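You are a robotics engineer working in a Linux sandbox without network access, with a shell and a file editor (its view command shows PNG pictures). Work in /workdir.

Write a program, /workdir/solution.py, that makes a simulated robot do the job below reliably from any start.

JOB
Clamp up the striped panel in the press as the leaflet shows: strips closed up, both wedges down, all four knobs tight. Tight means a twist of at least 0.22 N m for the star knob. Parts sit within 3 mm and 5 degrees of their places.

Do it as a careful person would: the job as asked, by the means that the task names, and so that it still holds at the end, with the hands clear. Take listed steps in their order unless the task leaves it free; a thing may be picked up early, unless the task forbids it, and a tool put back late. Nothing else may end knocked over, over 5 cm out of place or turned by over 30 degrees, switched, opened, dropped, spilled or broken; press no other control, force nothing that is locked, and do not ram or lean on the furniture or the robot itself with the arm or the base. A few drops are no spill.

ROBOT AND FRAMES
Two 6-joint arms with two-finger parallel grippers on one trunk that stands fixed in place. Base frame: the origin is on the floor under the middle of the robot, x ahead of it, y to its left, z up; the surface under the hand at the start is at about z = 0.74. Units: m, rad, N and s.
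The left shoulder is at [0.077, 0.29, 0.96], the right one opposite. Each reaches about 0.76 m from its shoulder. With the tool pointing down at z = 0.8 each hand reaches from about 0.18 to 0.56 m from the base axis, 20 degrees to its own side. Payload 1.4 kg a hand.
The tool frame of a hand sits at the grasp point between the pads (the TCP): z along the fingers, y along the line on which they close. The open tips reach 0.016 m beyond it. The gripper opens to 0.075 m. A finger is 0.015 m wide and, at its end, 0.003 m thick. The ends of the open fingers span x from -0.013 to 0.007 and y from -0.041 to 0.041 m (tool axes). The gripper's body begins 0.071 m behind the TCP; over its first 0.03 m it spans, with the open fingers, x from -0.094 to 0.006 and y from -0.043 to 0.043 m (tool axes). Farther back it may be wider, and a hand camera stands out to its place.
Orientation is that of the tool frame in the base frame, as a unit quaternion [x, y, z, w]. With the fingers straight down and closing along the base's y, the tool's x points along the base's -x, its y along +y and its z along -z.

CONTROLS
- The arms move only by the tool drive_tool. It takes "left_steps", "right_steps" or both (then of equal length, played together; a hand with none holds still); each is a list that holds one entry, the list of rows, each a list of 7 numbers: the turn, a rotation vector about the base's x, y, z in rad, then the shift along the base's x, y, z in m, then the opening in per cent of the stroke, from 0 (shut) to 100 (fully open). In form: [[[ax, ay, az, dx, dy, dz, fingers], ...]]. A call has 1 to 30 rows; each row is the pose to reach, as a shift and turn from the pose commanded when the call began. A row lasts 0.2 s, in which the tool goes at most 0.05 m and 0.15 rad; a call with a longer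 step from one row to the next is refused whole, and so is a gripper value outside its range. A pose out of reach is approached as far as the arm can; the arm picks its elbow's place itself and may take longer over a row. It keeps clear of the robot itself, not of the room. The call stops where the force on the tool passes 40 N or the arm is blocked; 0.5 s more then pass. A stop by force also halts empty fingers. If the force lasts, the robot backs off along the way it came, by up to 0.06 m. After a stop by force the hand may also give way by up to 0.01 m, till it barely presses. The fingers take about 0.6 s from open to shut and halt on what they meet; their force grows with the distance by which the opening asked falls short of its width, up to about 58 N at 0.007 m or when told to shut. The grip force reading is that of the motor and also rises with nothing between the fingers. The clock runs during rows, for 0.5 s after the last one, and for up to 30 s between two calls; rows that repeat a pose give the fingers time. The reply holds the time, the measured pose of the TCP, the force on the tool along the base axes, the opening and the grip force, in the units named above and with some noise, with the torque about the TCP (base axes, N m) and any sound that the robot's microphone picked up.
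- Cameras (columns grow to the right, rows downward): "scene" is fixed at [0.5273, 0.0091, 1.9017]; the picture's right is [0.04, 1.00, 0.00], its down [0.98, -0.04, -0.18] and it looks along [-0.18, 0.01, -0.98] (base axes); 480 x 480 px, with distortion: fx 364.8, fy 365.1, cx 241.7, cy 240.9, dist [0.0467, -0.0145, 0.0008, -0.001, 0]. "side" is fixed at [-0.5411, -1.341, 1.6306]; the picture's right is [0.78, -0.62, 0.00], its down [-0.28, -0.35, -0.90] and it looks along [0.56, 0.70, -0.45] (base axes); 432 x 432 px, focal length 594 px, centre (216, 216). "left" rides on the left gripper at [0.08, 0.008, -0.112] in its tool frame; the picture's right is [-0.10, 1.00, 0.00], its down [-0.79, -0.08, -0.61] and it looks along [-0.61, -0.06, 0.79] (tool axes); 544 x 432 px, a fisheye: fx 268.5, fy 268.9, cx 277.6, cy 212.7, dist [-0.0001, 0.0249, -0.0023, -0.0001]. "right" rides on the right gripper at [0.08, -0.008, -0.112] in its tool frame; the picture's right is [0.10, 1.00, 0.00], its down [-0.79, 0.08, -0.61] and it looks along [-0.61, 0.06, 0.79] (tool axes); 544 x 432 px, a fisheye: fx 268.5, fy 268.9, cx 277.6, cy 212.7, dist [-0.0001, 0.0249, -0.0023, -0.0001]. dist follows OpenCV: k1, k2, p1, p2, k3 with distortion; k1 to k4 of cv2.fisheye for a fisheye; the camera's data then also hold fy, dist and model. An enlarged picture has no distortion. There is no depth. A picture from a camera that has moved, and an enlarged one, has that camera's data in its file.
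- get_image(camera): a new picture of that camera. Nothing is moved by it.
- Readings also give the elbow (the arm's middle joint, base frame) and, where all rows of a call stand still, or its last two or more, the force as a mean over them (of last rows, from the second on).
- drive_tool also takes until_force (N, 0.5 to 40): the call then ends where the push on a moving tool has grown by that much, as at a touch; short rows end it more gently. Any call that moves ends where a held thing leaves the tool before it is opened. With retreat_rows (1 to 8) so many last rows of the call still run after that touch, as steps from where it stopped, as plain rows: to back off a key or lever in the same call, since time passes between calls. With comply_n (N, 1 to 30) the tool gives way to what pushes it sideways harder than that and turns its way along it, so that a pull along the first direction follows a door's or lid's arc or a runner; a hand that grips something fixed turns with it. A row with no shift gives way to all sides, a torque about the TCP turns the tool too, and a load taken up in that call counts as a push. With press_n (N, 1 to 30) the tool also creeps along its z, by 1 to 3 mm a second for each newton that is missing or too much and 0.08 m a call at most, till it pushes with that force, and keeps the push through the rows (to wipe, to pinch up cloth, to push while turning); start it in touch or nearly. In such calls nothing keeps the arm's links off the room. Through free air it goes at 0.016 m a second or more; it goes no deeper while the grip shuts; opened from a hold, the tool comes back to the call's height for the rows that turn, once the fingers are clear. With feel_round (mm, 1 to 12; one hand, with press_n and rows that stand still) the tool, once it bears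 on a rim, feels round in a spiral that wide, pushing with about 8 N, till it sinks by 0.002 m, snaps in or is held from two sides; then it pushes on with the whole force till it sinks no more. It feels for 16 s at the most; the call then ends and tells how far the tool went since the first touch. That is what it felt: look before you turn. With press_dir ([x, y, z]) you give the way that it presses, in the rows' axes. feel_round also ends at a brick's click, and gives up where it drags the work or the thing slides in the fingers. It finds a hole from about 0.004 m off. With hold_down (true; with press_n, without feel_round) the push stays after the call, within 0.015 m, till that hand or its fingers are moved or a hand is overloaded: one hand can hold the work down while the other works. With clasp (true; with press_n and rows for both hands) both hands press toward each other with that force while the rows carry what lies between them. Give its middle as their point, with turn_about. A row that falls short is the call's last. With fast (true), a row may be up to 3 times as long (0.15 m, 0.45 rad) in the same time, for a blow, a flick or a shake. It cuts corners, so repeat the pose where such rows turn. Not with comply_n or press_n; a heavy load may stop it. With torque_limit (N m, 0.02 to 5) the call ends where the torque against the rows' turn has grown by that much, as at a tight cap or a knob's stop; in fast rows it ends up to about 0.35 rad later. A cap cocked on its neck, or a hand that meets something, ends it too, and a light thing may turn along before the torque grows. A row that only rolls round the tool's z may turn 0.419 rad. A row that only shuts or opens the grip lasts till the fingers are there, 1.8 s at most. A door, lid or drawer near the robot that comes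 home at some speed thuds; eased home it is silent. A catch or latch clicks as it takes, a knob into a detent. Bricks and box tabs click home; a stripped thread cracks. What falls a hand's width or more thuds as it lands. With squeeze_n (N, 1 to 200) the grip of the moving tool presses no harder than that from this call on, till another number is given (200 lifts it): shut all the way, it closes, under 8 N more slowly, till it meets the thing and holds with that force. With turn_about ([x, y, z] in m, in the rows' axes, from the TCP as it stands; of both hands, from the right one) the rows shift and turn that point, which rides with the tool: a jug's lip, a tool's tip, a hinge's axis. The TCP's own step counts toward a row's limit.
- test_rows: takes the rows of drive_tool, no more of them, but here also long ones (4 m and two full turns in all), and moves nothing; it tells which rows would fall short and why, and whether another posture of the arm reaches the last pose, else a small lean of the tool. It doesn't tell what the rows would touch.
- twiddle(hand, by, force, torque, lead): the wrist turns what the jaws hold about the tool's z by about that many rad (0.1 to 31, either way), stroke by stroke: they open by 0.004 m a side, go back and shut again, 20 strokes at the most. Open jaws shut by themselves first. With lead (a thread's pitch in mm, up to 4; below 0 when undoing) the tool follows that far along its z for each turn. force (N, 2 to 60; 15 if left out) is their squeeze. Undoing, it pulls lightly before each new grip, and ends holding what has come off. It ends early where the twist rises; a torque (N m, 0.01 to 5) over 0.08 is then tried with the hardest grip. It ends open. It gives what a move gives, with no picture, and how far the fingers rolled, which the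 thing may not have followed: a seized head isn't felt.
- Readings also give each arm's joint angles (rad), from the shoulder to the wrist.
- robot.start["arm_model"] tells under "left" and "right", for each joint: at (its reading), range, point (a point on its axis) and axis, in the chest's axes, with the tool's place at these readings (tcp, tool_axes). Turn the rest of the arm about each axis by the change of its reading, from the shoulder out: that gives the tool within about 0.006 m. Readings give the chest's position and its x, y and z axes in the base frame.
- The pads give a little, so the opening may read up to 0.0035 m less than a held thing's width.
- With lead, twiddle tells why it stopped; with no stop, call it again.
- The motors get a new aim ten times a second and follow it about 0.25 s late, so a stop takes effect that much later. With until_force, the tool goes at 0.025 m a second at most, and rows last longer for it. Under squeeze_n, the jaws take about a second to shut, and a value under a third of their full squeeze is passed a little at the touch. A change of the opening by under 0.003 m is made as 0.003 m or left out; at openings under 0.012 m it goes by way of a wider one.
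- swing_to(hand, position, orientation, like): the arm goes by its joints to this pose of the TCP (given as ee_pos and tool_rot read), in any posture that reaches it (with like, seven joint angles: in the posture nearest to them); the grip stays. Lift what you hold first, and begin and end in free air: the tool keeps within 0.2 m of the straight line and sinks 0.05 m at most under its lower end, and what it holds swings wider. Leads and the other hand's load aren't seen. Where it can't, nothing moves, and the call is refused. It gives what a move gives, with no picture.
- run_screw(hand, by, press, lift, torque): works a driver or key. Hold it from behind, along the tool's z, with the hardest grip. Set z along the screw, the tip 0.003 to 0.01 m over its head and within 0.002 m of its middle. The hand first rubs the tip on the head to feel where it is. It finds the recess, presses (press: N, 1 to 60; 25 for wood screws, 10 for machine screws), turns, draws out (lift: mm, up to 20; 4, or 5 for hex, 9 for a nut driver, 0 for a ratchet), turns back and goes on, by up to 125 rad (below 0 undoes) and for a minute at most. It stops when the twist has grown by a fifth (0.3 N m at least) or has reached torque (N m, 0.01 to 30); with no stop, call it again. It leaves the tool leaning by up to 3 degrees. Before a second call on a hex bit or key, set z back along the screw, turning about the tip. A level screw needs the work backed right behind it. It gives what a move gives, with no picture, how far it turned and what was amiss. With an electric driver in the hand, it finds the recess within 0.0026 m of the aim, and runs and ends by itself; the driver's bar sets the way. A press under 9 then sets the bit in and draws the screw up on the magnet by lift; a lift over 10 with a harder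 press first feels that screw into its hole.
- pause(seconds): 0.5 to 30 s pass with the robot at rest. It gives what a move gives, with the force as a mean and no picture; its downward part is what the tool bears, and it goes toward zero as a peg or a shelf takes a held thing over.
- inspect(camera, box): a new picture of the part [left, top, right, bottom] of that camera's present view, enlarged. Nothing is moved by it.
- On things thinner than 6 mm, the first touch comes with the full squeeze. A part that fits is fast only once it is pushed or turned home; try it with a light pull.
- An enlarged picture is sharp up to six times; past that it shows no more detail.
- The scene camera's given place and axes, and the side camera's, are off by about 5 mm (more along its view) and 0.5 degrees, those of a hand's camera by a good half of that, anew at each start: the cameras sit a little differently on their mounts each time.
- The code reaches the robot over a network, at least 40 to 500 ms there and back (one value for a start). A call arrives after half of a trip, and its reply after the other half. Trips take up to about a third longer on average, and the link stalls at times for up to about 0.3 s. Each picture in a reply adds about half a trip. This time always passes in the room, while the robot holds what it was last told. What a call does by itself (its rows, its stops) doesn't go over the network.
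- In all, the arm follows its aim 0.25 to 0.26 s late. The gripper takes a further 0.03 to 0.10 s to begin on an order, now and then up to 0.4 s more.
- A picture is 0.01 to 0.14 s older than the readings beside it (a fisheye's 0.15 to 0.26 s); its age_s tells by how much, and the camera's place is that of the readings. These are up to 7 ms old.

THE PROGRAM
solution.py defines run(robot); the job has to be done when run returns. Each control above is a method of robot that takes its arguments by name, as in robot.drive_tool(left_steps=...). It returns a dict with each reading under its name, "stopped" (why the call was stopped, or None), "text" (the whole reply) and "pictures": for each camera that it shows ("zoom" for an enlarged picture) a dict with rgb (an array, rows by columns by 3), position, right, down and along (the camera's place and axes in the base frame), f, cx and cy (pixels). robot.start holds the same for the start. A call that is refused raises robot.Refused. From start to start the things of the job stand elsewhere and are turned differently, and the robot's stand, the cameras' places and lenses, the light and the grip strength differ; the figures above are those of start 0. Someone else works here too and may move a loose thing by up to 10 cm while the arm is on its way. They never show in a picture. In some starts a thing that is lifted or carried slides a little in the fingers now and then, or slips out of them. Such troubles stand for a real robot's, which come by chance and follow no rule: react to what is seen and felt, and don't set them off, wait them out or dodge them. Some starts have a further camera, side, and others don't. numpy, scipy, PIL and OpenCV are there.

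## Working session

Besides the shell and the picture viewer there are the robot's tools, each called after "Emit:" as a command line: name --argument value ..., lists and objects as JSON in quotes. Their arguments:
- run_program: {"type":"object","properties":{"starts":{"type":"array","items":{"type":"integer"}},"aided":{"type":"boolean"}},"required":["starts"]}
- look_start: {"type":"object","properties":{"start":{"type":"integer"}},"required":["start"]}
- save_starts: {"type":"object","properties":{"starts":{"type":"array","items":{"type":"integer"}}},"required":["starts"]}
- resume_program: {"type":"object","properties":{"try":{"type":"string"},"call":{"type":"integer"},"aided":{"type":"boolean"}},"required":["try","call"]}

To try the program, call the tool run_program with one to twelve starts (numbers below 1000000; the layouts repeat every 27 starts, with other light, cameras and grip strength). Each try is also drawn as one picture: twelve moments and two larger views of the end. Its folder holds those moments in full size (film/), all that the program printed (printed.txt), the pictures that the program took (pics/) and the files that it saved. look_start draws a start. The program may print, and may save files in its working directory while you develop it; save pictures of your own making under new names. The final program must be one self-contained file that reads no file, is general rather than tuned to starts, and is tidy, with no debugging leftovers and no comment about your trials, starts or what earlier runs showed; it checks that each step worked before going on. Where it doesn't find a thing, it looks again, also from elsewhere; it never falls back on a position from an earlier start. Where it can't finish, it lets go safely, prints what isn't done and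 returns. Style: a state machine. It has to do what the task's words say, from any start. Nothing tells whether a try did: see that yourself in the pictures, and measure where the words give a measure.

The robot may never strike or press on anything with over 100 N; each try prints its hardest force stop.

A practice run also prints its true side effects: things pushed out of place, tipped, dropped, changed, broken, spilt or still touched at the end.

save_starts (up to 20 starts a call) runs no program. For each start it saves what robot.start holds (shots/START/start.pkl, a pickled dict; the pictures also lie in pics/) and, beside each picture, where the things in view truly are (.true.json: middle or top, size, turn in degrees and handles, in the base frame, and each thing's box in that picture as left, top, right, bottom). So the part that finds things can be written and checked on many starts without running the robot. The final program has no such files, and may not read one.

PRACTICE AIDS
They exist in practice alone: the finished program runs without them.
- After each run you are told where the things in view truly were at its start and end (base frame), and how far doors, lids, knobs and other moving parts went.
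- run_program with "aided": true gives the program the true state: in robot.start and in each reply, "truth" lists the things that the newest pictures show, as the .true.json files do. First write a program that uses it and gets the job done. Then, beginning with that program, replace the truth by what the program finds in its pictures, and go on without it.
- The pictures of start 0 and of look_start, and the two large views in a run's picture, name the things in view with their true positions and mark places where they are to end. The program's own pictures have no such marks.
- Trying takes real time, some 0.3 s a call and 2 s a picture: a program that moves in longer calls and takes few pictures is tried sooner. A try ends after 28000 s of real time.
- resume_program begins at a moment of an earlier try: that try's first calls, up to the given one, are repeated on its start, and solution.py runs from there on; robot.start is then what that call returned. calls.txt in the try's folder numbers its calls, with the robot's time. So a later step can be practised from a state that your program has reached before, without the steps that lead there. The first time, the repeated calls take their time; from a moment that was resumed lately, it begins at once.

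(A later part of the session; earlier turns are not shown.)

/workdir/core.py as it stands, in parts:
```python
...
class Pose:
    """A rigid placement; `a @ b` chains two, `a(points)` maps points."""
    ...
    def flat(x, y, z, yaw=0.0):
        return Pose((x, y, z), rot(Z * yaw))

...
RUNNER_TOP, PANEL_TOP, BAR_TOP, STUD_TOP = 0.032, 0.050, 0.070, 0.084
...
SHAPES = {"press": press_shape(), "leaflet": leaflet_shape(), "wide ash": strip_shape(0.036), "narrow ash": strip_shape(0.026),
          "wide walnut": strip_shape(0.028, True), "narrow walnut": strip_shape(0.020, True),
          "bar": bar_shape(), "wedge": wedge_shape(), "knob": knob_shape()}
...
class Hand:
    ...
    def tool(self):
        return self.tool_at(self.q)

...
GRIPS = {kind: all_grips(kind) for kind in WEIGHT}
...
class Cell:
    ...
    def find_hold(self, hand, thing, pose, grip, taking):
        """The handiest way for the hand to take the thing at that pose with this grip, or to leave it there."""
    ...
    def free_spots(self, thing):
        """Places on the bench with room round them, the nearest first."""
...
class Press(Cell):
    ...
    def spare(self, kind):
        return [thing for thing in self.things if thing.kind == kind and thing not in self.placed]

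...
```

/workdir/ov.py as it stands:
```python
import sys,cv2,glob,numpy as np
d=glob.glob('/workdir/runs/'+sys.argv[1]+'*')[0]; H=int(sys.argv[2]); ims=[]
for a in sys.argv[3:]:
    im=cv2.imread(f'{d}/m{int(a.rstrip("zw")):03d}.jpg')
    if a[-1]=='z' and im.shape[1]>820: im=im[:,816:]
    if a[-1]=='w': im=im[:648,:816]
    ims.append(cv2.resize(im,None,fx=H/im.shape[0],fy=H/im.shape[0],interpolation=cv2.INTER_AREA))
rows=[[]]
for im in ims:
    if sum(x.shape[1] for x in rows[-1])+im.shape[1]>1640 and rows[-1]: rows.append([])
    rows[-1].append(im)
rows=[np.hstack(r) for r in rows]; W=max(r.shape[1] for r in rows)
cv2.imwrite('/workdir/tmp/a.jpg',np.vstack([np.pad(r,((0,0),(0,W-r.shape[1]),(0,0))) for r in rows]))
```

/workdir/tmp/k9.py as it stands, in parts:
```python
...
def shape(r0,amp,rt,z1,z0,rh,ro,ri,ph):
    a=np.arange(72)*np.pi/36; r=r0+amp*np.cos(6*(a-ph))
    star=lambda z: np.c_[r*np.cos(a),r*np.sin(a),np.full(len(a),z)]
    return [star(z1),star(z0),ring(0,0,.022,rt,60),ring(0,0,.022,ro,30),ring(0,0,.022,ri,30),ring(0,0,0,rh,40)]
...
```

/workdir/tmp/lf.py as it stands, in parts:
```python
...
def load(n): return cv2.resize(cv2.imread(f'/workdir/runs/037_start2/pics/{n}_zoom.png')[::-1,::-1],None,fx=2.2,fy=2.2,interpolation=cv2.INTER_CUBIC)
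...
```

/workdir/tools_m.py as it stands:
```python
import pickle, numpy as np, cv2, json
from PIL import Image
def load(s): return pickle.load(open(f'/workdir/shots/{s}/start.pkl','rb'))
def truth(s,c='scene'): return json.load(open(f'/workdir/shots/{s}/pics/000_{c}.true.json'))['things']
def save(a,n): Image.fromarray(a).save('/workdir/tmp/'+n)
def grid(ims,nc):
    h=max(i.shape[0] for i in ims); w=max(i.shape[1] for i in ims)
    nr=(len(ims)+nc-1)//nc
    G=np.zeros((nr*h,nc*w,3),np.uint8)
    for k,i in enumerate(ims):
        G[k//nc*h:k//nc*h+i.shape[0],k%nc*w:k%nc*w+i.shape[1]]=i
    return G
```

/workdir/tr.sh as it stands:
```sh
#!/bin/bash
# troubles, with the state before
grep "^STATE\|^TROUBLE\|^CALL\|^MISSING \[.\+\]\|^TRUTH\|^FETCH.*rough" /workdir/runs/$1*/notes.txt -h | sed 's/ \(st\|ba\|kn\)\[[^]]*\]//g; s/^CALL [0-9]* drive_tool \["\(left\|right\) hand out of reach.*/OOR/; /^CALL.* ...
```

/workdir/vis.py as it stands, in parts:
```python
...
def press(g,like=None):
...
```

Emit:
run_program --starts '[201,202,204,206,208,209,210,211]' --aided true

```text
start 201: the program ran to its end; ended at 2196 s after 1283 calls; force stops 0; side effects: none; picture: runs/048_start201/film.png
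truly, at the start (base frame, m): wide ash strip middle [0.475, 0.346, 0.749], turned 0.0 degrees; narrow walnut strip middle [0.341, 0.519, 0.749], turned -116.0 degrees; narrow ash strip middle [0.489, -0.16, 0.749], turned 0.0 degrees; wide walnut strip middle [0.412, -0.229, 0.749], turned 1.0 degrees; narrow ash strip middle [0.482, 0.285, 0.749], turned 0.0 degrees; narrow walnut strip middle [0.489, 0.228, 0.749], turned 0.0 degrees; wide ash strip middle [0.475, 0.469, 0.749], turned -180.0 degrees; press wedge middle [0.357, -0.035, 0.763], turned -57.0 degrees; oak clamping bar middle [0.485, -0.286, 0.75], turned -90.0 degrees; press wedge middle [0.645, -0.245, 0.763], turned -90.0 degrees; oak clamping bar middle [0.554, -0.415, 0.75], turned 107.0 degrees; star knob middle [0.345, -0.104, 0.751], turned 79.0 degrees; star knob middle [0.714, -0.33, 0.751], turned 9.0 degrees; star knob middle [0.694, -0.217, 0.751], turned 4.0 degrees; star knob middle [0.317, -0.459, 0.751], turned -113.0 degrees; model divider middle [0.395, -0.573, 0.8], turned -90.0 degrees
truly, at the end (base frame, m): wide ash strip middle [0.605, 0.03, 0.781], turned -90.0 degrees; narrow walnut strip middle [0.477, 0.03, 0.781], turned 90.0 degrees; narrow ash strip middle [0.5, 0.03, 0.781], turned 90.0 degrees; wide walnut strip middle [0.527, 0.03, 0.781], turned 90.0 degrees; narrow ash strip middle [0.554, 0.031, 0.781], turned -90.0 degrees; narrow walnut strip middle [0.577, 0.03, 0.781], turned -90.0 degrees; wide ash strip middle [0.449, 0.03, 0.781], turned 90.0 degrees; press wedge middle [0.417, -0.069, 0.784], turned -90.0 degrees; oak clamping bar middle [0.515, 0.086, 0.8], turned -90.0 degrees; press wedge middle [0.417, 0.129, 0.782], turned -90.0 degrees; oak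 clamping bar middle [0.516, -0.025, 0.8], turned 90.0 degrees; star knob middle [0.636, 0.085, 0.821], turned 9.0 degrees; star knob middle [0.394, 0.085, 0.821], turned -10.0 degrees; star knob middle [0.636, -0.025, 0.821], turned -71.0 degrees; star knob middle [0.394, -0.025, 0.821], turned -70.0 degrees; model divider middle [0.395, -0.573, 0.8], turned -90.0 degrees
done: strips closed up, both wedges down, all four knobs tight

start 202: the program ran to its end; ended at 2018 s after 1136 calls; force stops 0; side effects: none; picture: runs/048_start202/film.png
truly, at the start (base frame, m): wide ash strip middle [0.41, 0.301, 0.749], turned 2.0 degrees; narrow walnut strip middle [0.33, 0.38, 0.749], turned -178.0 degrees; narrow ash strip middle [0.38, -0.198, 0.749], turned -1.0 degrees; wide walnut strip middle [0.36, -0.268, 0.749], turned -6.0 degrees; narrow ash strip middle [0.467, 0.234, 0.749], turned 2.0 degrees; narrow walnut strip middle [0.453, 0.182, 0.749], turned 2.0 degrees; wide ash strip middle [0.377, 0.433, 0.749], turned 179.0 degrees; press wedge middle [0.58, -0.119, 0.763], turned -168.0 degrees; oak clamping bar middle [0.371, -0.334, 0.75], turned -89.0 degrees; press wedge middle [0.573, -0.217, 0.763], turned 90.0 degrees; oak clamping bar middle [0.424, -0.426, 0.75], turned -91.0 degrees; star knob middle [0.516, -0.486, 0.751], turned 46.0 degrees; star knob middle [0.713, -0.306, 0.751], turned -115.0 degrees; star knob middle [0.332, -0.477, 0.751], turned 79.0 degrees; star knob middle [0.45, -0.499, 0.751], turned 60.0 degrees
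truly, at the end (base frame, m): wide ash strip middle [0.505, -0.02, 0.781], turned -90.0 degrees; narrow walnut strip middle [0.377, -0.02, 0.781], turned 90.0 degrees; narrow ash strip middle [0.454, -0.019, 0.781], turned 90.0 degrees; wide walnut strip middle [0.427, -0.021, 0.781], turned 90.0 degrees; narrow ash strip middle [0.4, -0.02, 0.781], turned -90.0 degrees; narrow walnut strip middle [0.477, -0.02, 0.781], turned -90.0 degrees; wide ash strip middle [0.349, -0.02, 0.781], turned 90.0 degrees; press wedge middle [0.317, 0.08, 0.784], turned -90.0 degrees; oak clamping bar middle [0.416, 0.035, 0.8], turned -90.0 degrees; press wedge middle [0.317, -0.12, 0.784], turned -90.0 degrees; oak clamping bar middle [0.415, -0.075, 0.8], turned -90.0 degrees; star knob middle [0.536, 0.035, 0.821], turned 18.0 degrees; star knob middle [0.294, 0.035, 0.821], turned -99.0 degrees; star knob middle [0.536, -0.075, 0.821], turned -35.0 degrees; star knob middle [0.294, -0.075, 0.821], turned 102.0 degrees; model divider middle [0.295, -0.623, 0.8], turned -90.0 degrees
done: strips closed up, both wedges down, all four knobs tight

start 204: the program ran to its end; ended at 241 s after 160 calls; force stops 0; side effects: none; picture: runs/048_start204/film.png
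truly, at the start (base frame, m): wide ash strip middle [0.485, 0.4, 0.749], turned -4.0 degrees; narrow walnut strip middle [0.359, 0.479, 0.749], turned -2.0 degrees; narrow ash strip middle [0.417, -0.1, 0.749], turned 0.0 degrees; wide walnut strip middle [0.478, -0.183, 0.749], turned 6.0 degrees; narrow ash strip middle [0.415, 0.336, 0.749], turned -1.0 degrees; narrow walnut strip middle [0.411, 0.265, 0.749], turned 9.0 degrees; wide ash strip middle [0.417, 0.534, 0.749], turned -177.0 degrees; press wedge middle [0.648, -0.067, 0.763], turned -162.0 degrees; oak clamping bar middle [0.598, -0.279, 0.75], turned -89.0 degrees; press wedge middle [0.592, -0.083, 0.763], turned -76.0 degrees; oak clamping bar middle [0.37, -0.437, 0.75], turned -76.0 degrees; star knob middle [0.313, -0.274, 0.751], turned -91.0 degrees; star knob middle [0.292, -0.175, 0.751], turned -89.0 degrees; star knob middle [0.677, -0.138, 0.751], turned 100.0 degrees; star knob middle [0.607, -0.367, 0.751], turned 140.0 degrees; model divider middle [0.345, -0.523, 0.8], turned -90.0 degrees
truly, at the end (base frame, m): wide ash strip middle [0.485, 0.4, 0.749], turned -4.0 degrees; narrow walnut strip middle [0.359, 0.479, 0.749], turned -2.0 degrees; narrow ash strip middle [0.417, -0.1, 0.749], turned 0.0 degrees; wide walnut strip middle [0.478, -0.183, 0.749], turned 6.0 degrees; narrow ash strip middle [0.415, 0.336, 0.749], turned -1.0 degrees; narrow walnut strip middle [0.411, 0.265, 0.749], turned 9.0 degrees; wide ash strip middle [0.417, 0.534, 0.749], turned -177.0 degrees; press wedge middle [0.648, -0.067, 0.763], turned -162.0 degrees; oak clamping bar middle [0.598, -0.279, 0.75], turned -89.0 degrees; press wedge middle [0.592, -0.083, 0.763], turned -76.0 degrees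; oak clamping bar middle [0.37, -0.437, 0.75], turned -76.0 degrees; star knob middle [0.313, -0.274, 0.751], turned -91.0 degrees; star knob middle [0.292, -0.175, 0.751], turned -89.0 degrees; star knob middle [0.677, -0.138, 0.751], turned 100.0 degrees; star knob middle [0.607, -0.367, 0.751], turned 140.0 degrees; model divider middle [0.345, -0.523, 0.8], turned -90.0 degrees
not done: laying the strips, setting the wedges, pushing the wedges down, laying the bars, putting on the knobs, tightening the knobs, the last check (no way to bring a wide ash to its place)

start 206: the program ran to its end; ended at 2065 s after 1166 calls; force stops 0; side effects: none; picture: runs/048_start206/film.png
truly, at the start (base frame, m): wide ash strip middle [0.428, 0.243, 0.749], turned -3.0 degrees; narrow walnut strip middle [0.476, 0.328, 0.749], turned 8.0 degrees; narrow ash strip middle [0.45, -0.242, 0.749], turned -1.0 degrees; wide walnut strip middle [0.482, -0.326, 0.749], turned 5.0 degrees; narrow ash strip middle [0.44, 0.179, 0.749], turned -5.0 degrees; narrow walnut strip middle [0.507, 0.12, 0.749], turned 177.0 degrees; wide ash strip middle [0.429, 0.391, 0.749], turned -177.0 degrees; press wedge middle [0.622, -0.4, 0.763], turned 81.0 degrees; oak clamping bar middle [0.445, -0.401, 0.75], turned -89.0 degrees; press wedge middle [0.285, -0.22, 0.763], turned 20.0 degrees; oak clamping bar middle [0.435, -0.444, 0.75], turned -90.0 degrees; star knob middle [0.397, -0.54, 0.751], turned -78.0 degrees; star knob middle [0.719, -0.425, 0.751], turned 82.0 degrees; star knob middle [0.559, -0.499, 0.751], turned -95.0 degrees; star knob middle [0.257, -0.484, 0.751], turned 92.0 degrees; model divider middle [0.345, -0.673, 0.8], turned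 -90.0 degrees
truly, at the end (base frame, m): wide ash strip middle [0.555, -0.069, 0.781], turned -90.0 degrees; narrow walnut strip middle [0.427, -0.07, 0.781], turned -90.0 degrees; narrow ash strip middle [0.504, -0.069, 0.781], turned 90.0 degrees; wide walnut strip middle [0.477, -0.07, 0.781], turned 90.0 degrees; narrow ash strip middle [0.45, -0.069, 0.781], turned -90.0 degrees; narrow walnut strip middle [0.527, -0.069, 0.781], turned 90.0 degrees; wide ash strip middle [0.399, -0.071, 0.781], turned 90.0 degrees; press wedge middle [0.367, 0.031, 0.785], turned -90.0 degrees; oak clamping bar middle [0.465, -0.124, 0.8], turned -90.0 degrees; press wedge middle [0.367, -0.17, 0.783], turned -90.0 degrees; oak clamping bar middle [0.466, -0.014, 0.8], turned -90.0 degrees; star knob middle [0.586, -0.125, 0.821], turned -57.0 degrees; star knob middle [0.344, -0.015, 0.821], turned 83.0 degrees; star knob middle [0.586, -0.015, 0.821], turned -150.0 degrees; star knob middle [0.344, -0.125, 0.821], turned 98.0 degrees; model divider middle [0.345, -0.673, 0.8], turned -90.0 degrees
done: strips closed up, both wedges down, all four knobs tight

start 208: the program ran to its end; ended at 2446 s after 1307 calls; force stops 0; side effects: none; picture: runs/048_start208/film.png
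truly, at the start (base frame, m): wide ash strip middle [0.448, 0.239, 0.749], turned 3.0 degrees; narrow walnut strip middle [0.633, 0.31, 0.749], turned 2.0 degrees; narrow ash strip middle [0.471, -0.25, 0.749], turned 3.0 degrees; wide walnut strip middle [0.494, -0.316, 0.749], turned -1.0 degrees; narrow ash strip middle [0.482, 0.185, 0.749], turned 0.0 degrees; narrow walnut strip middle [0.516, 0.12, 0.749], turned -2.0 degrees; wide ash strip middle [0.42, 0.389, 0.749], turned -174.0 degrees; press wedge middle [0.587, -0.564, 0.763], turned 39.0 degrees; oak clamping bar middle [0.455, -0.388, 0.75], turned -84.0 degrees; press wedge middle [0.63, -0.26, 0.763], turned 14.0 degrees; oak clamping bar middle [0.501, -0.452, 0.75], turned -88.0 degrees; star knob middle [0.428, -0.572, 0.751], turned 99.0 degrees; star knob middle [0.352, -0.583, 0.751], turned 164.0 degrees; star knob middle [0.502, -0.549, 0.751], turned 69.0 degrees; star knob middle [0.757, -0.318, 0.751], turned 64.0 degrees; model divider middle [0.395, -0.673, 0.8], turned -90.0 degrees
truly, at the end (base frame, m): wide ash strip middle [0.605, -0.07, 0.781], turned -90.0 degrees; narrow walnut strip middle [0.477, -0.069, 0.781], turned -90.0 degrees; narrow ash strip middle [0.554, -0.07, 0.781], turned 90.0 degrees; wide walnut strip middle [0.527, -0.07, 0.781], turned 90.0 degrees; narrow ash strip middle [0.5, -0.069, 0.781], turned -90.0 degrees; narrow walnut strip middle [0.577, -0.07, 0.781], turned -90.0 degrees; wide ash strip middle [0.449, -0.07, 0.781], turned 90.0 degrees; press wedge middle [0.417, -0.171, 0.784], turned -90.0 degrees; oak clamping bar middle [0.516, -0.014, 0.8], turned -90.0 degrees; press wedge middle [0.417, 0.029, 0.784], turned -90.0 degrees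; oak clamping bar middle [0.515, -0.125, 0.8], turned -90.0 degrees; star knob middle [0.636, -0.015, 0.821], turned 40.0 degrees; star knob middle [0.394, -0.125, 0.821], turned 177.0 degrees; star knob middle [0.636, -0.125, 0.821], turned -17.0 degrees; star knob middle [0.394, -0.015, 0.821], turned -24.0 degrees; model divider middle [0.395, -0.673, 0.8], turned -90.0 degrees
done: strips closed up, both wedges down, all four knobs tight

start 209: the program ran to its end; ended at 231 s after 130 calls; force stops 0; side effects: none; picture: runs/048_start209/film.png
truly, at the start (base frame, m): wide ash strip middle [0.454, 0.29, 0.749], turned -3.0 degrees; narrow walnut strip middle [0.403, 0.368, 0.749], turned -9.0 degrees; narrow ash strip middle [0.476, -0.201, 0.749], turned -1.0 degrees; wide walnut strip middle [0.458, -0.277, 0.749], turned -4.0 degrees; narrow ash strip middle [0.505, 0.229, 0.749], turned 1.0 degrees; narrow walnut strip middle [0.437, 0.165, 0.749], turned -4.0 degrees; wide ash strip middle [0.425, 0.421, 0.749], turned 179.0 degrees; press wedge middle [0.341, -0.151, 0.763], turned -168.0 degrees; oak clamping bar middle [0.53, -0.341, 0.75], turned -88.0 degrees; press wedge middle [0.691, -0.181, 0.763], turned -49.0 degrees; oak clamping bar middle [0.493, -0.401, 0.75], turned -92.0 degrees; star knob middle [0.636, -0.498, 0.751], turned -113.0 degrees; star knob middle [0.304, -0.338, 0.751], turned 177.0 degrees; star knob middle [0.385, -0.529, 0.751], turned -146.0 degrees; star knob middle [0.569, -0.509, 0.751], turned 47.0 degrees; model divider middle [0.395, -0.623, 0.8], turned -90.0 degrees
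truly, at the end (base frame, m): wide ash strip middle [0.454, 0.29, 0.749], turned -3.0 degrees; narrow walnut strip middle [0.403, 0.368, 0.749], turned -9.0 degrees; narrow ash strip middle [0.476, -0.201, 0.749], turned -1.0 degrees; wide walnut strip middle [0.458, -0.277, 0.749], turned -4.0 degrees; narrow ash strip middle [0.505, 0.229, 0.749], turned 1.0 degrees; narrow walnut strip middle [0.437, 0.165, 0.749], turned -4.0 degrees; wide ash strip middle [0.425, 0.421, 0.749], turned 179.0 degrees; press wedge middle [0.341, -0.151, 0.763], turned -168.0 degrees; oak clamping bar middle [0.53, -0.341, 0.75], turned -88.0 degrees; press wedge middle [0.691, -0.181, 0.763], turned -49.0 degrees; oak clamping bar middle [0.493, -0.401, 0.75], turned -92.0 degrees; star knob middle [0.636, -0.498, 0.751], turned -113.0 degrees; star knob middle [0.304, -0.338, 0.751], turned 177.0 degrees; star knob middle [0.385, -0.529, 0.751], turned -146.0 degrees; star knob middle [0.569, -0.509, 0.751], turned 47.0 degrees; model divider middle [0.395, -0.623, 0.8], turned -90.0 degrees
not done: laying the strips, setting the wedges, pushing the wedges down, laying the bars, putting on the knobs, tightening the knobs, the last check (no way to bring a wide ash to its place)

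start 210: the program ran to its end; ended at 2222 s after 1115 calls; force stops 0; side effects: none; picture: runs/048_start210/film.png
truly, at the start (base frame, m): wide ash strip middle [0.409, 0.36, 0.749], turned 4.0 degrees; narrow walnut strip middle [0.394, 0.502, 0.749], turned -179.0 degrees; narrow ash strip middle [0.394, -0.166, 0.749], turned 1.0 degrees; wide walnut strip middle [0.44, -0.483, 0.749], turned -9.0 degrees; narrow ash strip middle [0.384, 0.297, 0.749], turned -2.0 degrees; narrow walnut strip middle [0.36, 0.23, 0.749], turned -6.0 degrees; wide ash strip middle [0.44, 0.444, 0.749], turned -178.0 degrees; press wedge middle [0.661, -0.312, 0.763], turned -98.0 degrees; oak clamping bar middle [0.39, -0.283, 0.75], turned -90.0 degrees; press wedge middle [0.609, -0.104, 0.763], turned 67.0 degrees; oak clamping bar middle [0.429, -0.329, 0.75], turned 90.0 degrees; star knob middle [0.251, -0.374, 0.751], turned -174.0 degrees; star knob middle [0.236, 0.037, 0.751], turned 164.0 degrees; star knob middle [0.531, -0.226, 0.751], turned 149.0 degrees; star knob middle [0.249, -0.499, 0.751], turned -109.0 degrees; model divider middle [0.295, -0.573, 0.8], turned -90.0 degrees
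truly, at the end (base frame, m): wide ash strip middle [0.505, 0.03, 0.781], turned -90.0 degrees; narrow walnut strip middle [0.377, 0.031, 0.781], turned 90.0 degrees; narrow ash strip middle [0.454, 0.031, 0.781], turned 90.0 degrees; wide walnut strip middle [0.427, 0.03, 0.781], turned 90.0 degrees; narrow ash strip middle [0.4, 0.03, 0.781], turned -90.0 degrees; narrow walnut strip middle [0.477, 0.03, 0.781], turned -90.0 degrees; wide ash strip middle [0.349, 0.029, 0.781], turned 90.0 degrees; press wedge middle [0.317, -0.07, 0.784], turned -90.0 degrees; oak clamping bar middle [0.415, -0.025, 0.8], turned -90.0 degrees; press wedge middle [0.317, 0.129, 0.784], turned -90.0 degrees; oak clamping bar middle [0.415, 0.086, 0.8], turned 90.0 degrees; star knob middle [0.294, -0.025, 0.821], turned -78.0 degrees; star knob middle [0.294, 0.085, 0.821], turned -94.0 degrees; star knob middle [0.536, -0.025, 0.821], turned 71.0 degrees; star knob middle [0.536, 0.085, 0.821], turned -30.0 degrees; model divider middle [0.295, -0.573, 0.8], turned -90.0 degrees
done: strips closed up, both wedges down, all four knobs tight

start 211: the program ran to its end; ended at 2489 s after 1245 calls; force stops 0; side effects: none; picture: runs/048_start211/film.png
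truly, at the start (base frame, m): wide ash strip middle [0.396, 0.347, 0.749], turned 0.0 degrees; narrow walnut strip middle [0.444, 0.43, 0.749], turned -173.0 degrees; narrow ash strip middle [0.43, -0.162, 0.749], turned 7.0 degrees; wide walnut strip middle [0.436, -0.229, 0.749], turned -2.0 degrees; narrow ash strip middle [0.454, 0.292, 0.749], turned 1.0 degrees; narrow walnut strip middle [0.458, 0.222, 0.749], turned -5.0 degrees; wide ash strip middle [0.418, 0.482, 0.749], turned -174.0 degrees; press wedge middle [0.631, -0.181, 0.763], turned -93.0 degrees; oak clamping bar middle [0.415, -0.288, 0.75], turned -92.0 degrees; press wedge middle [0.645, -0.098, 0.763], turned 169.0 degrees; oak clamping bar middle [0.456, -0.37, 0.75], turned -97.0 degrees; star knob middle [0.276, -0.451, 0.751], turned 158.0 degrees; star knob middle [0.536, -0.44, 0.751], turned 94.0 degrees; star knob middle [0.668, -0.32, 0.751], turned -139.0 degrees; star knob middle [0.409, -0.508, 0.751], turned 91.0 degrees
truly, at the end (base frame, m): wide ash strip middle [0.555, 0.03, 0.781], turned -90.0 degrees; narrow walnut strip middle [0.527, 0.03, 0.781], turned 90.0 degrees; narrow ash strip middle [0.45, 0.031, 0.781], turned 90.0 degrees; wide walnut strip middle [0.477, 0.029, 0.781], turned 90.0 degrees; narrow ash strip middle [0.504, 0.031, 0.781], turned -90.0 degrees; narrow walnut strip middle [0.427, 0.03, 0.781], turned -90.0 degrees; wide ash strip middle [0.399, 0.029, 0.781], turned 90.0 degrees; press wedge middle [0.367, -0.071, 0.784], turned -90.0 degrees; oak clamping bar middle [0.465, -0.024, 0.8], turned -90.0 degrees; press wedge middle [0.367, 0.132, 0.785], turned -90.0 degrees; oak clamping bar middle [0.465, 0.086, 0.8], turned -90.0 degrees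; star knob middle [0.586, 0.085, 0.821], turned -168.0 degrees; star knob middle [0.344, -0.025, 0.821], turned 124.0 degrees; star knob middle [0.344, 0.085, 0.821], turned 149.0 degrees; star knob middle [0.586, -0.025, 0.821], turned 92.0 degrees; model divider middle [0.345, -0.573, 0.8], turned -90.0 degrees
done: strips closed up, both wedges down, all four knobs tight
```

```bash
cd /workdir; for s in 201 202 204 206 208 209 210 211; do echo "== $s"; ./tr.sh 048_start$s | grep -v "TRUTH\|OOR"; ./tr.sh 048_start$s | grep -c OOR; done; grep -v "^move\|guess" runs/048_start204/notes.txt | cut -c1-200 | sed -n 1,40p
```

```text
== 201
LAY_STRIP 142: TROUBLE a bar has been moved
LAY_STRIP 269: TROUBLE the wide ash is not seen in the fingers
LAY_STRIP 269: TROUBLE the right arm stopped: the held thing left the tool
0
== 202
LAY_STRIP 165: TROUBLE the narrow ash is not where it was expected
0
== 204
LAY_STRIP 32: TROUBLE no way to bring a wide ash to its place
LAY_STRIP 56: TROUBLE no way to bring a wide ash to its place
LAY_STRIP 79: TROUBLE no way to bring a wide ash to its place
LAY_STRIP 102: TROUBLE no way to bring a wide ash to its place
LAY_STRIP 125: TROUBLE no way to bring a wide ash to its place
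LAY_STRIP 148: TROUBLE no way to bring a wide ash to its place
0
== 206
0
== 208
SET_BAR 412: TROUBLE the bar does not go over the stud
4
== 209
LAY_STRIP 36: TROUBLE no way to bring a wide ash to its place
LAY_STRIP 56: TROUBLE no way to bring a wide ash to its place
LAY_STRIP 73: TROUBLE no way to bring a wide ash to its place
LAY_STRIP 90: TROUBLE no way to bring a wide ash to its place
LAY_STRIP 107: TROUBLE no way to bring a wide ash to its place
LAY_STRIP 124: TROUBLE no way to bring a wide ash to its place
0
== 210
2
== 211
3
STATE SURVEY 0 0.0
SURVEY [('press', 0), ('leaflet', 0), ('wide walnut', 1.9), ('wide ash', 1.9), ('narrow walnut', 1.9), ('narrow ash', 1.9), ('bar', 1.9), ('narrow ash', 1.8), ('bar', 1.8), ('narrow walnut', 1.8), ('w
MISSING []
STATE CALIBRATE 11 3.5
fingers 0.9191
look left agree 0.8756 cam [ -0.25 -16.53  -1.95   3.9  -90.24 -21.79] [('press', 1102, 0.87, 0.0), ('narrow walnut', 98, 0.82, 0.79), ('narrow ash', 144, 0.97, 0.93), ('narrow ash', 48, 0.94, 0.85), 
  pic 1
look left agree 0.8936 cam [-1.39 -0.83 -0.5  -1.76 -9.01 -1.28] [('press', 795, 0.91, 0.0), ('wide walnut', 140, 0.73, 0.69), ('narrow walnut', 202, 0.95, 0.84), ('narrow ash', 84, 0.81, 0.78), ('nar
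  pic 2
look left agree 0.881 cam [-0.05  0.39 -0.07  3.85 -3.5  -1.3 ] [('press', 1105, 0.88, 0.0)]
  pic 3
STATE CALIBRATE 21 32.8
fingers 0.9691
look right agree 0.9244 cam [  6.19 -11.76  -1.47  -6.6  -29.9   72.08] [('press', 1075, 0.95, 0.0), ('wide walnut', 131, 0.86, 0.84), ('narrow walnut', 221, 0.9, 0.86), ('narrow ash', 84, 0.69, 0.68)
  pic 4
look right agree 0.9236 cam [ 0.36 -1.58  1.2  -6.06 -1.93 -1.44] [('press', 1078, 0.92, 0.0)]
  pic 5
STATE LAY_STRIP 32 56.9
look left agree 0.8967 cam [-4.65  0.36 -1.99  6.98 10.67  0.18] [('wide ash', 178, 0.99, 0.91), ('narrow walnut', 172, 0.72, 0.6), ('wide ash', 165, 0.98, 0.11)]
  pic 6
GROOVE 1 0.15 108 [118.22  84.99  78.43  83.27 140.94] 3.1824 [0.42 0.52 0.74]
  ratio 0.5938
TROUBLE no way to bring a wide ash to its place
STATE RECOVER 39 74.2
STATE SURVEY 43 78.6
SURVEY [('press', 0), ('leaflet', 0), ('wide walnut', 1.9), ('narrow walnut', 1.9), ('wide ash', 1.9), ('narrow ash', 1.9), ('bar', 1.9), ('bar', 1.9), ('narrow ash', 1.8), ('narrow walnut', 1.8), ('w
MISSING []
STATE LAY_STRIP 56 86.7
look left agree 0.9 cam [-0.14 -0.34  0.01  0.79  0.35  0.01] [('wide ash', 175, 0.99, 0.9), ('narrow walnut', 165, 0.71, 0.66), ('wide ash', 162, 0.99, 0.98)]
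  pic 7
GROOVE 1 0.15 106 [129.74  92.59  86.6   89.55 154.71] 3.1316 [0.42 0.52 0.74]
  ratio 0.5996
TROUBLE no way to bring a wide ash to its place
STATE RECOVER 61 103.8
STATE SURVEY 66 109.3
SURVEY [('press', 0), ('leaflet', 0), ('wide walnut', 1.9), ('wide ash', 1.9), ('narrow walnut', 1.9), ('narrow ash', 1.9), ('bar', 1.9), ('bar', 1.8), ('narrow ash', 1.8), ('narrow walnut', 1.8), ('w
MISSING []
STATE LAY_STRIP 79 117.1
look left agree 0.9023 cam [ 0.   -0.23 -0.09  0.62  0.55 -0.09] [('wide ash', 178, 0.99, 0.9), ('narrow walnut', 162, 0.72, 0.64), ('wide ash', 165, 0.99, 0.26)]
  pic 8
```

```bash
cd /workdir; cat > tmp/p1.py <<'E'
import sys,pickle,time; sys.path.insert(0,'/workdir')
from dev import *
job,n,_=pickle.load(open(sys.argv[1],'rb'))
for t in job.things: t.shape=SHAPES.get(t.kind,t.shape)
for t in job.things: print(t.kind,np.round(t.pose.p*1e3),round(np.degrees(t.pose.yaw)),t.oriented, (t.shape.low*1e3,t.shape.high*1e3) if t.kind=='stranger' else '')
goal=job.press.pose@Pose.flat(-.04,0,RUNNER_TOP,-np.pi/2)
th=job.spare('wide ash')
ends=[end for hand in job.hands for grip in GRIPS['wide ash'] if (end:=job.find_hold(hand,th[0],goal,grip,False))]
print([(e.hand.name[0],e.grip.lean,np.round(e.tool.p[0],3)) for e in ends])
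for t in th:
    print(t.pose.p,[(h.hand.name[0],h.grip.lean,np.round(h.tool.p[0],3),round(h.cost,1)) for grip in GRIPS['wide ash'] for hand in job.hands if (h:=job.find_hold(hand,t,t.pose,grip,True))])
    print(len(list(job.free_spots(t))))
E
ls runs/048_start204/*.pkl runs/048_start209/*.pkl | head -8; python tmp/p1.py runs/048_start204/ck_39.pkl; grep -v "^move\|guess\|^look\|pic\|SURVEY" runs/048_start209/notes.txt | cut -c1-200 | sed -n 1,16p
```

```text
runs/048_start204/ck_0.pkl
runs/048_start204/ck_102.pkl
runs/048_start204/ck_107.pkl
runs/048_start204/ck_11.pkl
runs/048_start204/ck_112.pkl
runs/048_start204/ck_125.pkl
runs/048_start204/ck_130.pkl
runs/048_start204/ck_135.pkl
press [471.  70. 740.] 0 False 
leaflet [699. 105. 740.] 0 False 
wide walnut [ 483. -194.  740.] 6 False 
wide ash [424. 524. 740.] -177 True 
narrow walnut [417. 255. 740.] 9 False 
narrow ash [ 423. -111.  740.] 0 False 
bar [ 376. -450.  740.] 14 False 
narrow ash [422. 326. 740.] 179 False 
bar [ 604. -291.  740.] 1 False 
narrow walnut [365. 469. 740.] 178 False 
wide ash [492. 390. 740.] 176 False 
knob [ 614. -380.  740.] -9 False 
knob [ 297. -187.  740.] 0 False 
knob [ 318. -286.  740.] -1 False 
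knob [ 684. -149.  740.] 10 False 
wedge [655. -78. 740.] -72 False 
wedge [598. -94. 740.] 15 False 
stranger [0. 0. 0.] 0 False (array([ 448.79, -590.41,  740.  ]), array([ 604.79, -516.41,  860.  ]))
stranger [0. 0. 0.] 0 False (array([ 298.79, -590.41,  740.  ]), array([ 406.79, -510.41,  860.  ]))
[('l', 0.15, -0.034), ('l', 0.3, -0.035), ('l', 0.0, -0.033), ('l', 0.45, -0.036), ('l', 0.15, -0.052), ('l', -0.15, -0.032), ('l', 0.3, -0.053), ('l', 0.6, -0.038), ('l', 0.0, -0.051), ('l', 0.72, -0.038), ('l', 0.45, -0.054), ('l', -0.3, -0.031), ('l', -0.15, -0.05), ('l', 0.84, -0.039), ('l', 0.6, -0.056), ('l', 0.15, -0.07), ('l', 0.93, -0.039), ('l', 0.72, -0.056), ('l', 0.3, -0.071), ('l', 0.99, -0.04), ('l', -0.3, -0.049), ('l', 0.0, -0.069), ('l', 1.05, -0.04), ('l', 0.84, -0.057), ('l', 0.45, -0.072), ('l', 0.93, -0.057), ('l', -0.15, -0.068), ('l', 0.99, -0.058), ('l', 0.6, -0.074), ('l', 1.05, -0.058), ('l', 0.72, -0.074), ('l', -0.3, -0.067), ('l', 0.84, -0.075), ('l', 0.93, -0.075), ('l', 0.99, -0.076), ('l', 1.05, -0.076), ('l', 1.11, -0.076), ('l', 1.15, -0.076), ('r', 0.15, 0.034), ('r', 0.3, 0.035), ('r', 0.45, 0.036), ('r', 0.15, 0.052), ('r', 0.3, 0.053), ('r', 0.6, 0.038), ('r', 0.0, 0.051), ('r', 0.72, 0.038), ('r', 0.45, 0.054), ('r', 0.84, 0.039), ('r', 0.6, 0.056), ('r', 0.15, 0.07), ('r', 0.93, 0.039), ('r', 0.72, 0.056), ('r', 0.3, 0.071), ('r', 0.99, 0.04), ('r', 0.0, 0.069), ('r', 1.05, 0.04), ('r', 0.84, 0.057), ('r', 0.45, 0.072), ('r', 0.93, 0.057), ('r', 0.99, 0.058), ('r', 0.6, 0.074), ('r', 1.05, 0.058), ('r', 0.72, 0.074), ('r', 0.84, 0.075), ('r', 0.93, 0.075), ('r', 0.99, 0.076), ('r', 1.05, 0.076), ('r', 1.11, 0.076), ('r', 1.15, 0.076)]
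[0.42 0.52 0.74] [('l', 0.15, 0.034, 0), ('l', 0.3, 0.035, 2.5), ('l', 0.0, 0.033, 0), ('l', 0.45, 0.036, 2.5), ('l', 0.15, 0.052, 0), ('l', -0.15, 0.032, 0.1), ('l', 0.3, 0.053, 2.5), ('l', 0.6, 0.038, 2.5), ('l', 0.0, 0.051, 0), ('l', 0.72, 0.038, 2.5), ('l', 0.45, 0.054, 2.5), ('l', -0.3, 0.031, 11.2), ('l', -0.15, 0.05, 0), ('l', 0.84, 0.039, 2.5), ('l', 0.6, 0.056, 2.5), ('l', 0.15, 0.07, 0), ('l', 0.93, 0.039, 9.6), ('l', 0.72, 0.056, 2.5), ('l', 0.3, 0.071, 2.5), ('l', -0.3, 0.049, 4.3), ('l', 0.0, 0.069, 0), ('l', 0.84, 0.057, 2.5), ('l', 0.45, 0.072, 2.5), ('l', 0.93, 0.057, 0), ('l', -0.15, 0.068, 0), ('l', 0.6, 0.074, 2.5), ('l', 0.72, 0.074, 2.5), ('l', -0.3, 0.067, 3.0), ('l', 0.84, 0.075, 2.5), ('l', 0.93, 0.075, 0)]
2
[0.49 0.39 0.74] [('l', 0.15, 0.034, 0), ('l', 0.3, 0.035, 2.5), ('l', 0.0, 0.033, 0), ('l', 0.45, 0.036, 2.5), ('l', 0.15, 0.052, 0), ('l', -0.15, 0.032, 0.5), ('l', 0.3, 0.053, 2.5), ('l', 0.6, 0.038, 2.5), ('l', 0.0, 0.051, 0), ('l', 0.72, 0.038, 2.5), ('l', 0.45, 0.054, 2.5), ('l', -0.15, 0.05, 0.0), ('l', 0.84, 0.039, 2.5), ('l', 0.6, 0.056, 2.5), ('l', 0.15, 0.07, 0), ('l', 0.93, 0.039, 0), ('l', 0.72, 0.056, 2.5), ('l', 0.3, 0.071, 2.5), ('l', -0.3, 0.049, 11.9), ('l', 0.0, 0.069, 0), ('l', 0.84, 0.057, 2.5), ('l', 0.45, 0.072, 2.5), ('l', 0.93, 0.057, 0), ('l', -0.15, 0.068, 0), ('l', 0.6, 0.074, 2.5), ('l', 0.72, 0.074, 2.5), ('l', -0.3, 0.067, 4.3), ('l', 0.84, 0.075, 2.5), ('l', 0.93, 0.075, 0)]
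14
MISSING []
STATE CALIBRATE 11 3.7
fingers 0.9042
STATE CALIBRATE 22 38.3
fingers 0.8424
  still moving [-1.17  0.06 -1.49] 1.1918
STATE LAY_STRIP 36 71.2
  retry wide ash 0.955 0.0721
GROOVE 1 0.15 110 [118.35  84.59  76.46  81.97 140.79] -0.8245 [0.42 0.43 0.74]
  ratio 0.5884
TROUBLE no way to bring a wide ash to its place
STATE RECOVER 43 88.3
MISSING []
STATE LAY_STRIP 56 97.2
GROOVE 1 0.15 110 [120.08  87.77  79.31  83.49 142.92] -0.7829 [0.41 0.43 0.74]
  ratio 0.5984
```

```bash
cd /workdir; grep -n "STATE LAY_STRIP 269" -A48 runs/048_start201/notes.txt | grep -v guess | cut -c1-210 | sed 's/\[(.*//' | head -60; echo; grep -n "STATE SET_BAR 412" -A200 runs/048_start208/notes.txt | grep "FETCH\|sunk\|seen\|grasp\|TROUBLE\|gripped\|pic" | cut -c1-150 | head -50
```

```text
439:STATE LAY_STRIP 269 418.9
440-move left 24 dq [ -2.47  -9.73  13.37 -12.25   5.02   2.61] dp [-0.61  2.27  1.76] F [ 0.5 -0.3  0.6] [0.01 0.08 0.03] w 0.075
441-look left agree 0.9812 cam [-0.12  0.06 -0.09  0.92  0.36 -0.03] 
442-  pic 53
443-GROOVE 1 0.15 93 [ 95.64  71.51  67.24  65.93 118.37] -0.2605 [0.48 0.47 0.74]
444-  ratio 0.6008
445-FETCH wide ash left lean 0.15  cost 0 0 [0.48 0.47 0.74] direct
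446-move left 10 dq [-0.42  2.79  0.71  0.04 -4.88 -1.88] dp [-0.44 -0.78 -1.34] F [-2.4 -0.8  0.7] [-0.03  0.02 -0.03] w 0.0519
447-look left agree 0.9944 cam [ 0.1  -0.07 -0.23 -0.12 -0.33 -0.09] 
448-  pic 54
449-pick wide ash seen off [-2.95  2.11  0.    0.    0.    4.89] 0.69
450-move left 4 dq [-0.19  0.22 -3.92  7.48 -0.56 -0.2 ] dp [-0.39 -0.15  0.79] F [ 0.  -1.1  1.3] [-0.03  0.03  0.04] w 0.0519
451-move left 3 dq [ 0.04  2.01 -5.79  5.93 -0.24  0.03] dp [0.3  0.07 0.43] F [ 0.6 -0.7  2.1] [-0.07  0.06  0.01] w 0.0519
452-gripped wide ash 0.0357 0.036 off [-0.62  0.3   0.72]
453-move left 3 dq [-0.23  2.9  -4.51  1.94  1.79  0.23] dp [ 0.42  0.58 -0.19] F [-0.5  0.4 -2.8] [-0.02 -0.08 -0.03] w 0.0363
454-  still moving [1.51 0.69 1.09] 1.4436
455-  retry wide ash 0.5075 0.0096
456-look left agree 0.983 cam [0. 0. 0. 0. 0. 0.] 
457-  pic 55
458-  grasp change [  4.83   0.22  24.19 -44.82   0.99 -17.09]
459-TROUBLE the wide ash is not seen in the fingers
460-STATE RECOVER 284 440.0
461-CALL 287 drive_tool ['stopped in row 1 (left hand): the held thing left the tool; the commanded pose is now the measured one']
462-TROUBLE the right arm stopped: stopped in row 1 (left hand): the held thing left the tool; the commanded pose is now the measured one
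463-STATE RECOVER 287 441.1
464-STATE SURVEY 290 441.1
465-move left 19 dq [-31.1   -0.89  42.78 -34.13 -10.03 -35.06] dp [ -5.79  -0.86 -10.41] F [-0.8  3.4  2.9] [-0.02 -0.01  0.06] w 0.0
466-move right 3 dq [-1.55 -5.   -5.39 -0.94  1.71  0.13] dp [-0.44 -1.25  1.89] F [ 0.1 -3.6  2.7] [ 0.05 -0.02 -0.03] w 0.0621

537-FETCH bar right lean 0.15  cost 0 0 [ 0.45 -0.38  0.74] direct
541-  pic 84
542-pick bar seen off [  0.82 -15.79   0.     0.     0.    14.52] 0.24
543-FETCH bar right lean 0.15  cost 0 0 [ 0.45 -0.39  0.74] direct
547-  pic 85
548-pick bar seen off [ 0.   -0.18  0.    0.    0.    0.18] 0.26
551-gripped bar 0.0258 0.026 off [0.99 1.3  1.08]
555-  pic 86
556-  grasp change [-0.16 -0.48 -0.59  2.46 -7.99  8.18]
560-  pic 87
561-  grasp change [ 2.66  0.06 -0.05  5.89 -1.59  4.01]
563-  sunk 1.5027 [-1.1 -0.2  1.2]
567-  pic 88
568-  grasp change [  3.05   0.08   0.01   0.36 -38.08  -0.65]
570-  sunk -1.5587 [-0.5  0.7  2.9]
574-  pic 89
575-  grasp change [-1.86 -0.01 -0.01  0.17  1.41 -0.1 ]
577-  sunk -0.4044 [1.9 0.7 3.2]
581-  pic 90
582-  grasp change [-1.28  0.03 -0.17  1.25  0.37  0.61]
584-  sunk -0.9153 [-0.9 -0.7  3.7]
588-  pic 91
589-  grasp change [ -0.38  -0.02  -0.03  -0.74 -14.25  -1.98]
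591-  sunk -2.6637 [1.2 0.7 3.2]
595-  pic 92
596-  grasp change [-1.81  0.07  0.51 -4.43  5.54 -5.61]
598-  sunk -0.8146 [-0.5  0.2  2.9]
602-  pic 93
603-  grasp change [ -2.21  -0.66  -0.08  39.51 -25.82   4.  ]
605-  sunk -4.1847 [-6.5 -0.9  2.1]
609-  pic 94
610-  grasp change [ 1.65  0.02 -0.41 -3.06 -2.93 -0.97]
612-  sunk -5.0755 [-0.4  0.5  2.9]
616-  pic 95
617-  grasp change [ -3.25   0.16   0.37  -5.04 -25.62   6.1 ]
619-  sunk -8.1061 [0.4 1.  2.7]
623-  pic 96
624-  grasp change [ -2.14  -0.43  -0.4   14.57  74.22 -10.97]
626-  sunk 0.7789 [-1.2 -0.2  3.2]
630-  pic 97
631-  grasp change [  0.61   0.03  -0.43   1.26 -16.07  -2.33]
633-  sunk -1.8885 [0.8 1.  2.9]
637-  pic 98
638-  grasp change [  1.5    0.41   0.43 -16.03   9.08  14.04]
640-  sunk -0.2137 [-3.5 -1.1  1.1]
644-  pic 99
645-  grasp change [ 0.12 -0.03 -0.07 -3.64 -9.79 -3.36]
647-  sunk -1.2445 [0.3 0.9 4. ]
651-  pic 100
652-  grasp change [ 1.21  0.06 -0.32 -2.9  -8.96 -2.87]
```

```bash
cd /workdir; python ov.py 048_start208 420 84w 85w 86w 87w 96w 97w; cp tmp/a.jpg tmp/b.jpg; python ov.py 048_start201 480 54w 55w; sed -n 283,292p runs/048_start201/calls.txt | cut -c1-220
```

```text
283 440.0 s pause
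284 440.0 s get_image
285 440.5 s get_image
286 440.6 s get_image
287 441.1 s drive_tool
288 441.2 s get_image
289 441.3 s get_image
290 441.4 s get_image
291 445.9 s drive_tool
292 446.7 s swing_to
```

View /workdir/tmp/b.jpg

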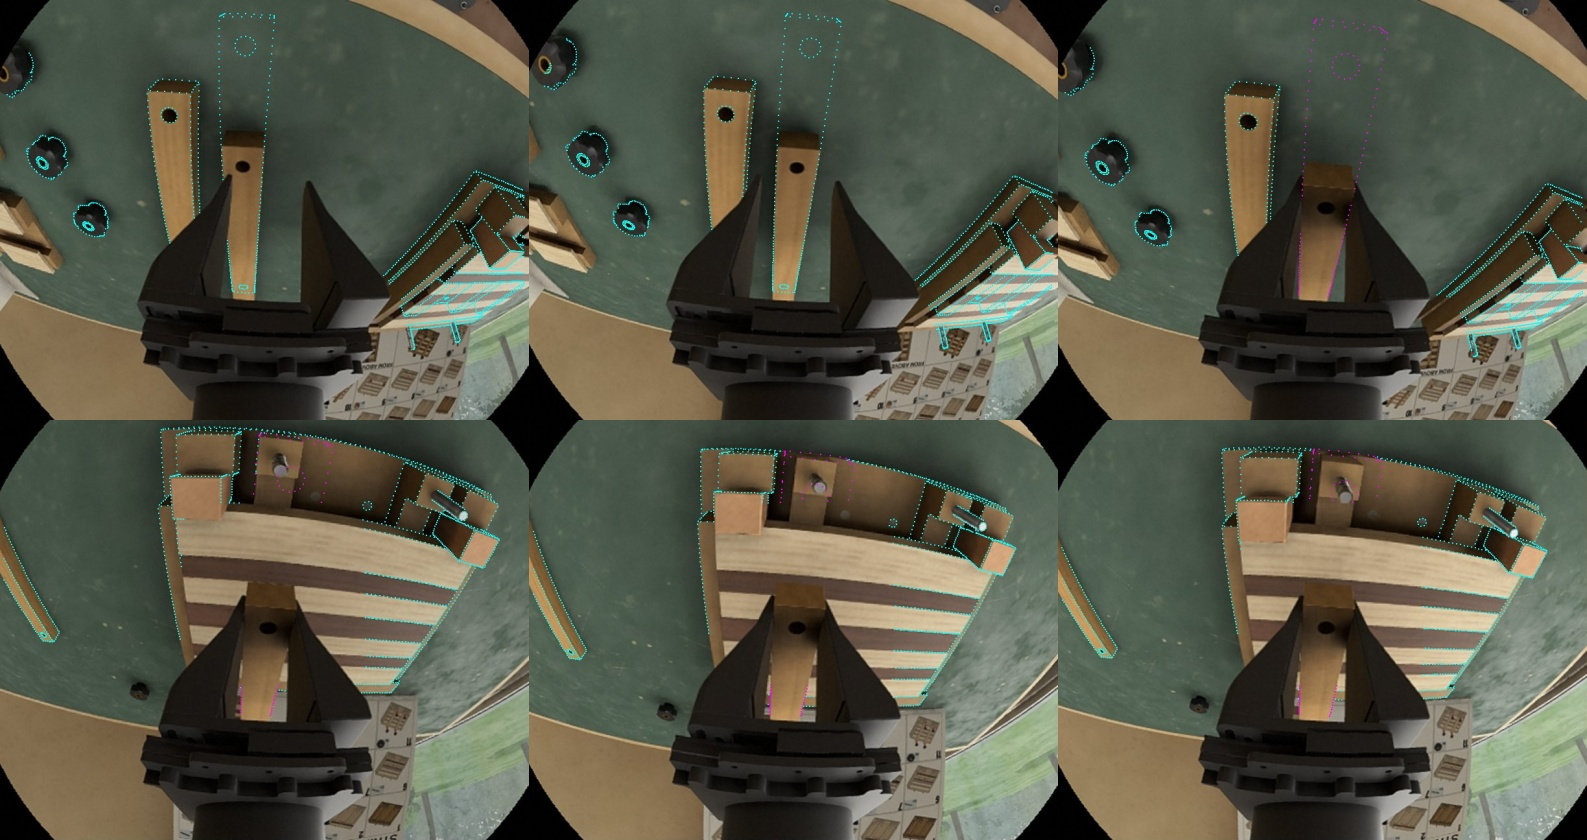

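```bash
cd /workdir; cat runs/04[4-8]*/notes.txt | grep "^pick" | sed 's/ seen off.*\]//' | awk '{k=$2; if(NF==4)k=$2"_"$3; a[k]=a[k]" "$NF} END{for(k in a){n=split(a[k],v," "); asort(v); s=""; for(i=1;i<=n&&i<=12;i++)s=s" "v[i]; print k,n,s}}' 2>/dev/null || true; python - <<'E'
import glob,re,collections
d=collections.defaultdict(list)
for f in glob.glob('/workdir/runs/04[4-8]*/notes.txt'):
    L=open(f).read().split('\n')
    for i,l in enumerate(L):
        if l.startswith('pick'):
            k=l[5:l.index(' seen')]; pic=L[i-1].split()[-1]
            d[k].append((float(l.split()[-1]),f.split('/')[-2][:3]+'_'+f.split('start')[-1].split('/')[0]+':'+pic))
for k,v in d.items(): v.sort(); print(k,len(v),v[:7],v[len(v)//2][0])
E
```

```text
wedge 51  0.42 0.54 0.59 0.6 0.65 0.65 0.66 0.67 0.68 0.7 0.7 0.71
wide_walnut 15  0.57 0.62 0.71 0.75 0.75 0.77 0.78 0.78 0.79 0.8 0.81 0.83
narrow_walnut 28  0.64 0.66 0.68 0.69 0.69 0.7 0.73 0.75 0.75 0.76 0.78 0.8
knob 44  0.5 0.55 0.55 0.55 0.56 0.58 0.59 0.61 0.61 0.65 0.65 0.65
wide_ash 29  0.64 0.68 0.69 0.71 0.74 0.76 0.77 0.81 0.82 0.83 0.85 0.89
bar 24  0.24 0.26 0.71 0.71 0.75 0.77 0.78 0.79 0.79 0.81 0.82 0.82
narrow_ash 33  0.67 0.69 0.7 0.7 0.73 0.73 0.74 0.74 0.76 0.76 0.77 0.77
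wide ash 29 [(0.64, '047_133:51'), (0.68, '046_126:8'), (0.69, '048_201:54'), (0.71, '048_202:9'), (0.74, '048_210:9'), (0.76, '048_202:53'), (0.77, '048_210:51')] 0.92
narrow walnut 28 [(0.64, '044_3:43'), (0.66, '048_210:44'), (0.68, '048_202:45'), (0.69, '048_202:16'), (0.69, '048_206:16'), (0.7, '047_124:13'), (0.73, '048_208:42')] 0.82
narrow ash 33 [(0.67, '048_208:35'), (0.69, '048_206:37'), (0.7, '046_113:24'), (0.7, '048_202:38'), (0.73, '046_126:25'), (0.73, '046_126:29'), (0.74, '044_3:21')] 0.85
wide walnut 15 [(0.57, '047_149:27'), (0.62, '046_122:24'), (0.71, '048_202:30'), (0.75, '048_201:31'), (0.75, '048_210:30'), (0.77, '044_3:27'), (0.78, '046_113:30')] 0.78
wedge 51 [(0.42, '047_124:67'), (0.54, '047_124:66'), (0.59, '048_211:71'), (0.6, '046_126:65'), (0.65, '047_149:72'), (0.65, '048_210:69'), (0.66, '048_208:66')] 0.86
bar 24 [(0.24, '048_208:84'), (0.26, '048_208:85'), (0.71, '047_133:88'), (0.71, '048_210:82'), (0.75, '047_140:105'), (0.77, '046_126:106'), (0.78, '048_206:100')] 0.84
knob 44 [(0.5, '046_126:134'), (0.55, '046_113:108'), (0.55, '047_149:102'), (0.55, '048_208:137'), (0.56, '048_210:109'), (0.58, '046_113:119'), (0.59, '047_140:120')] 0.73
```

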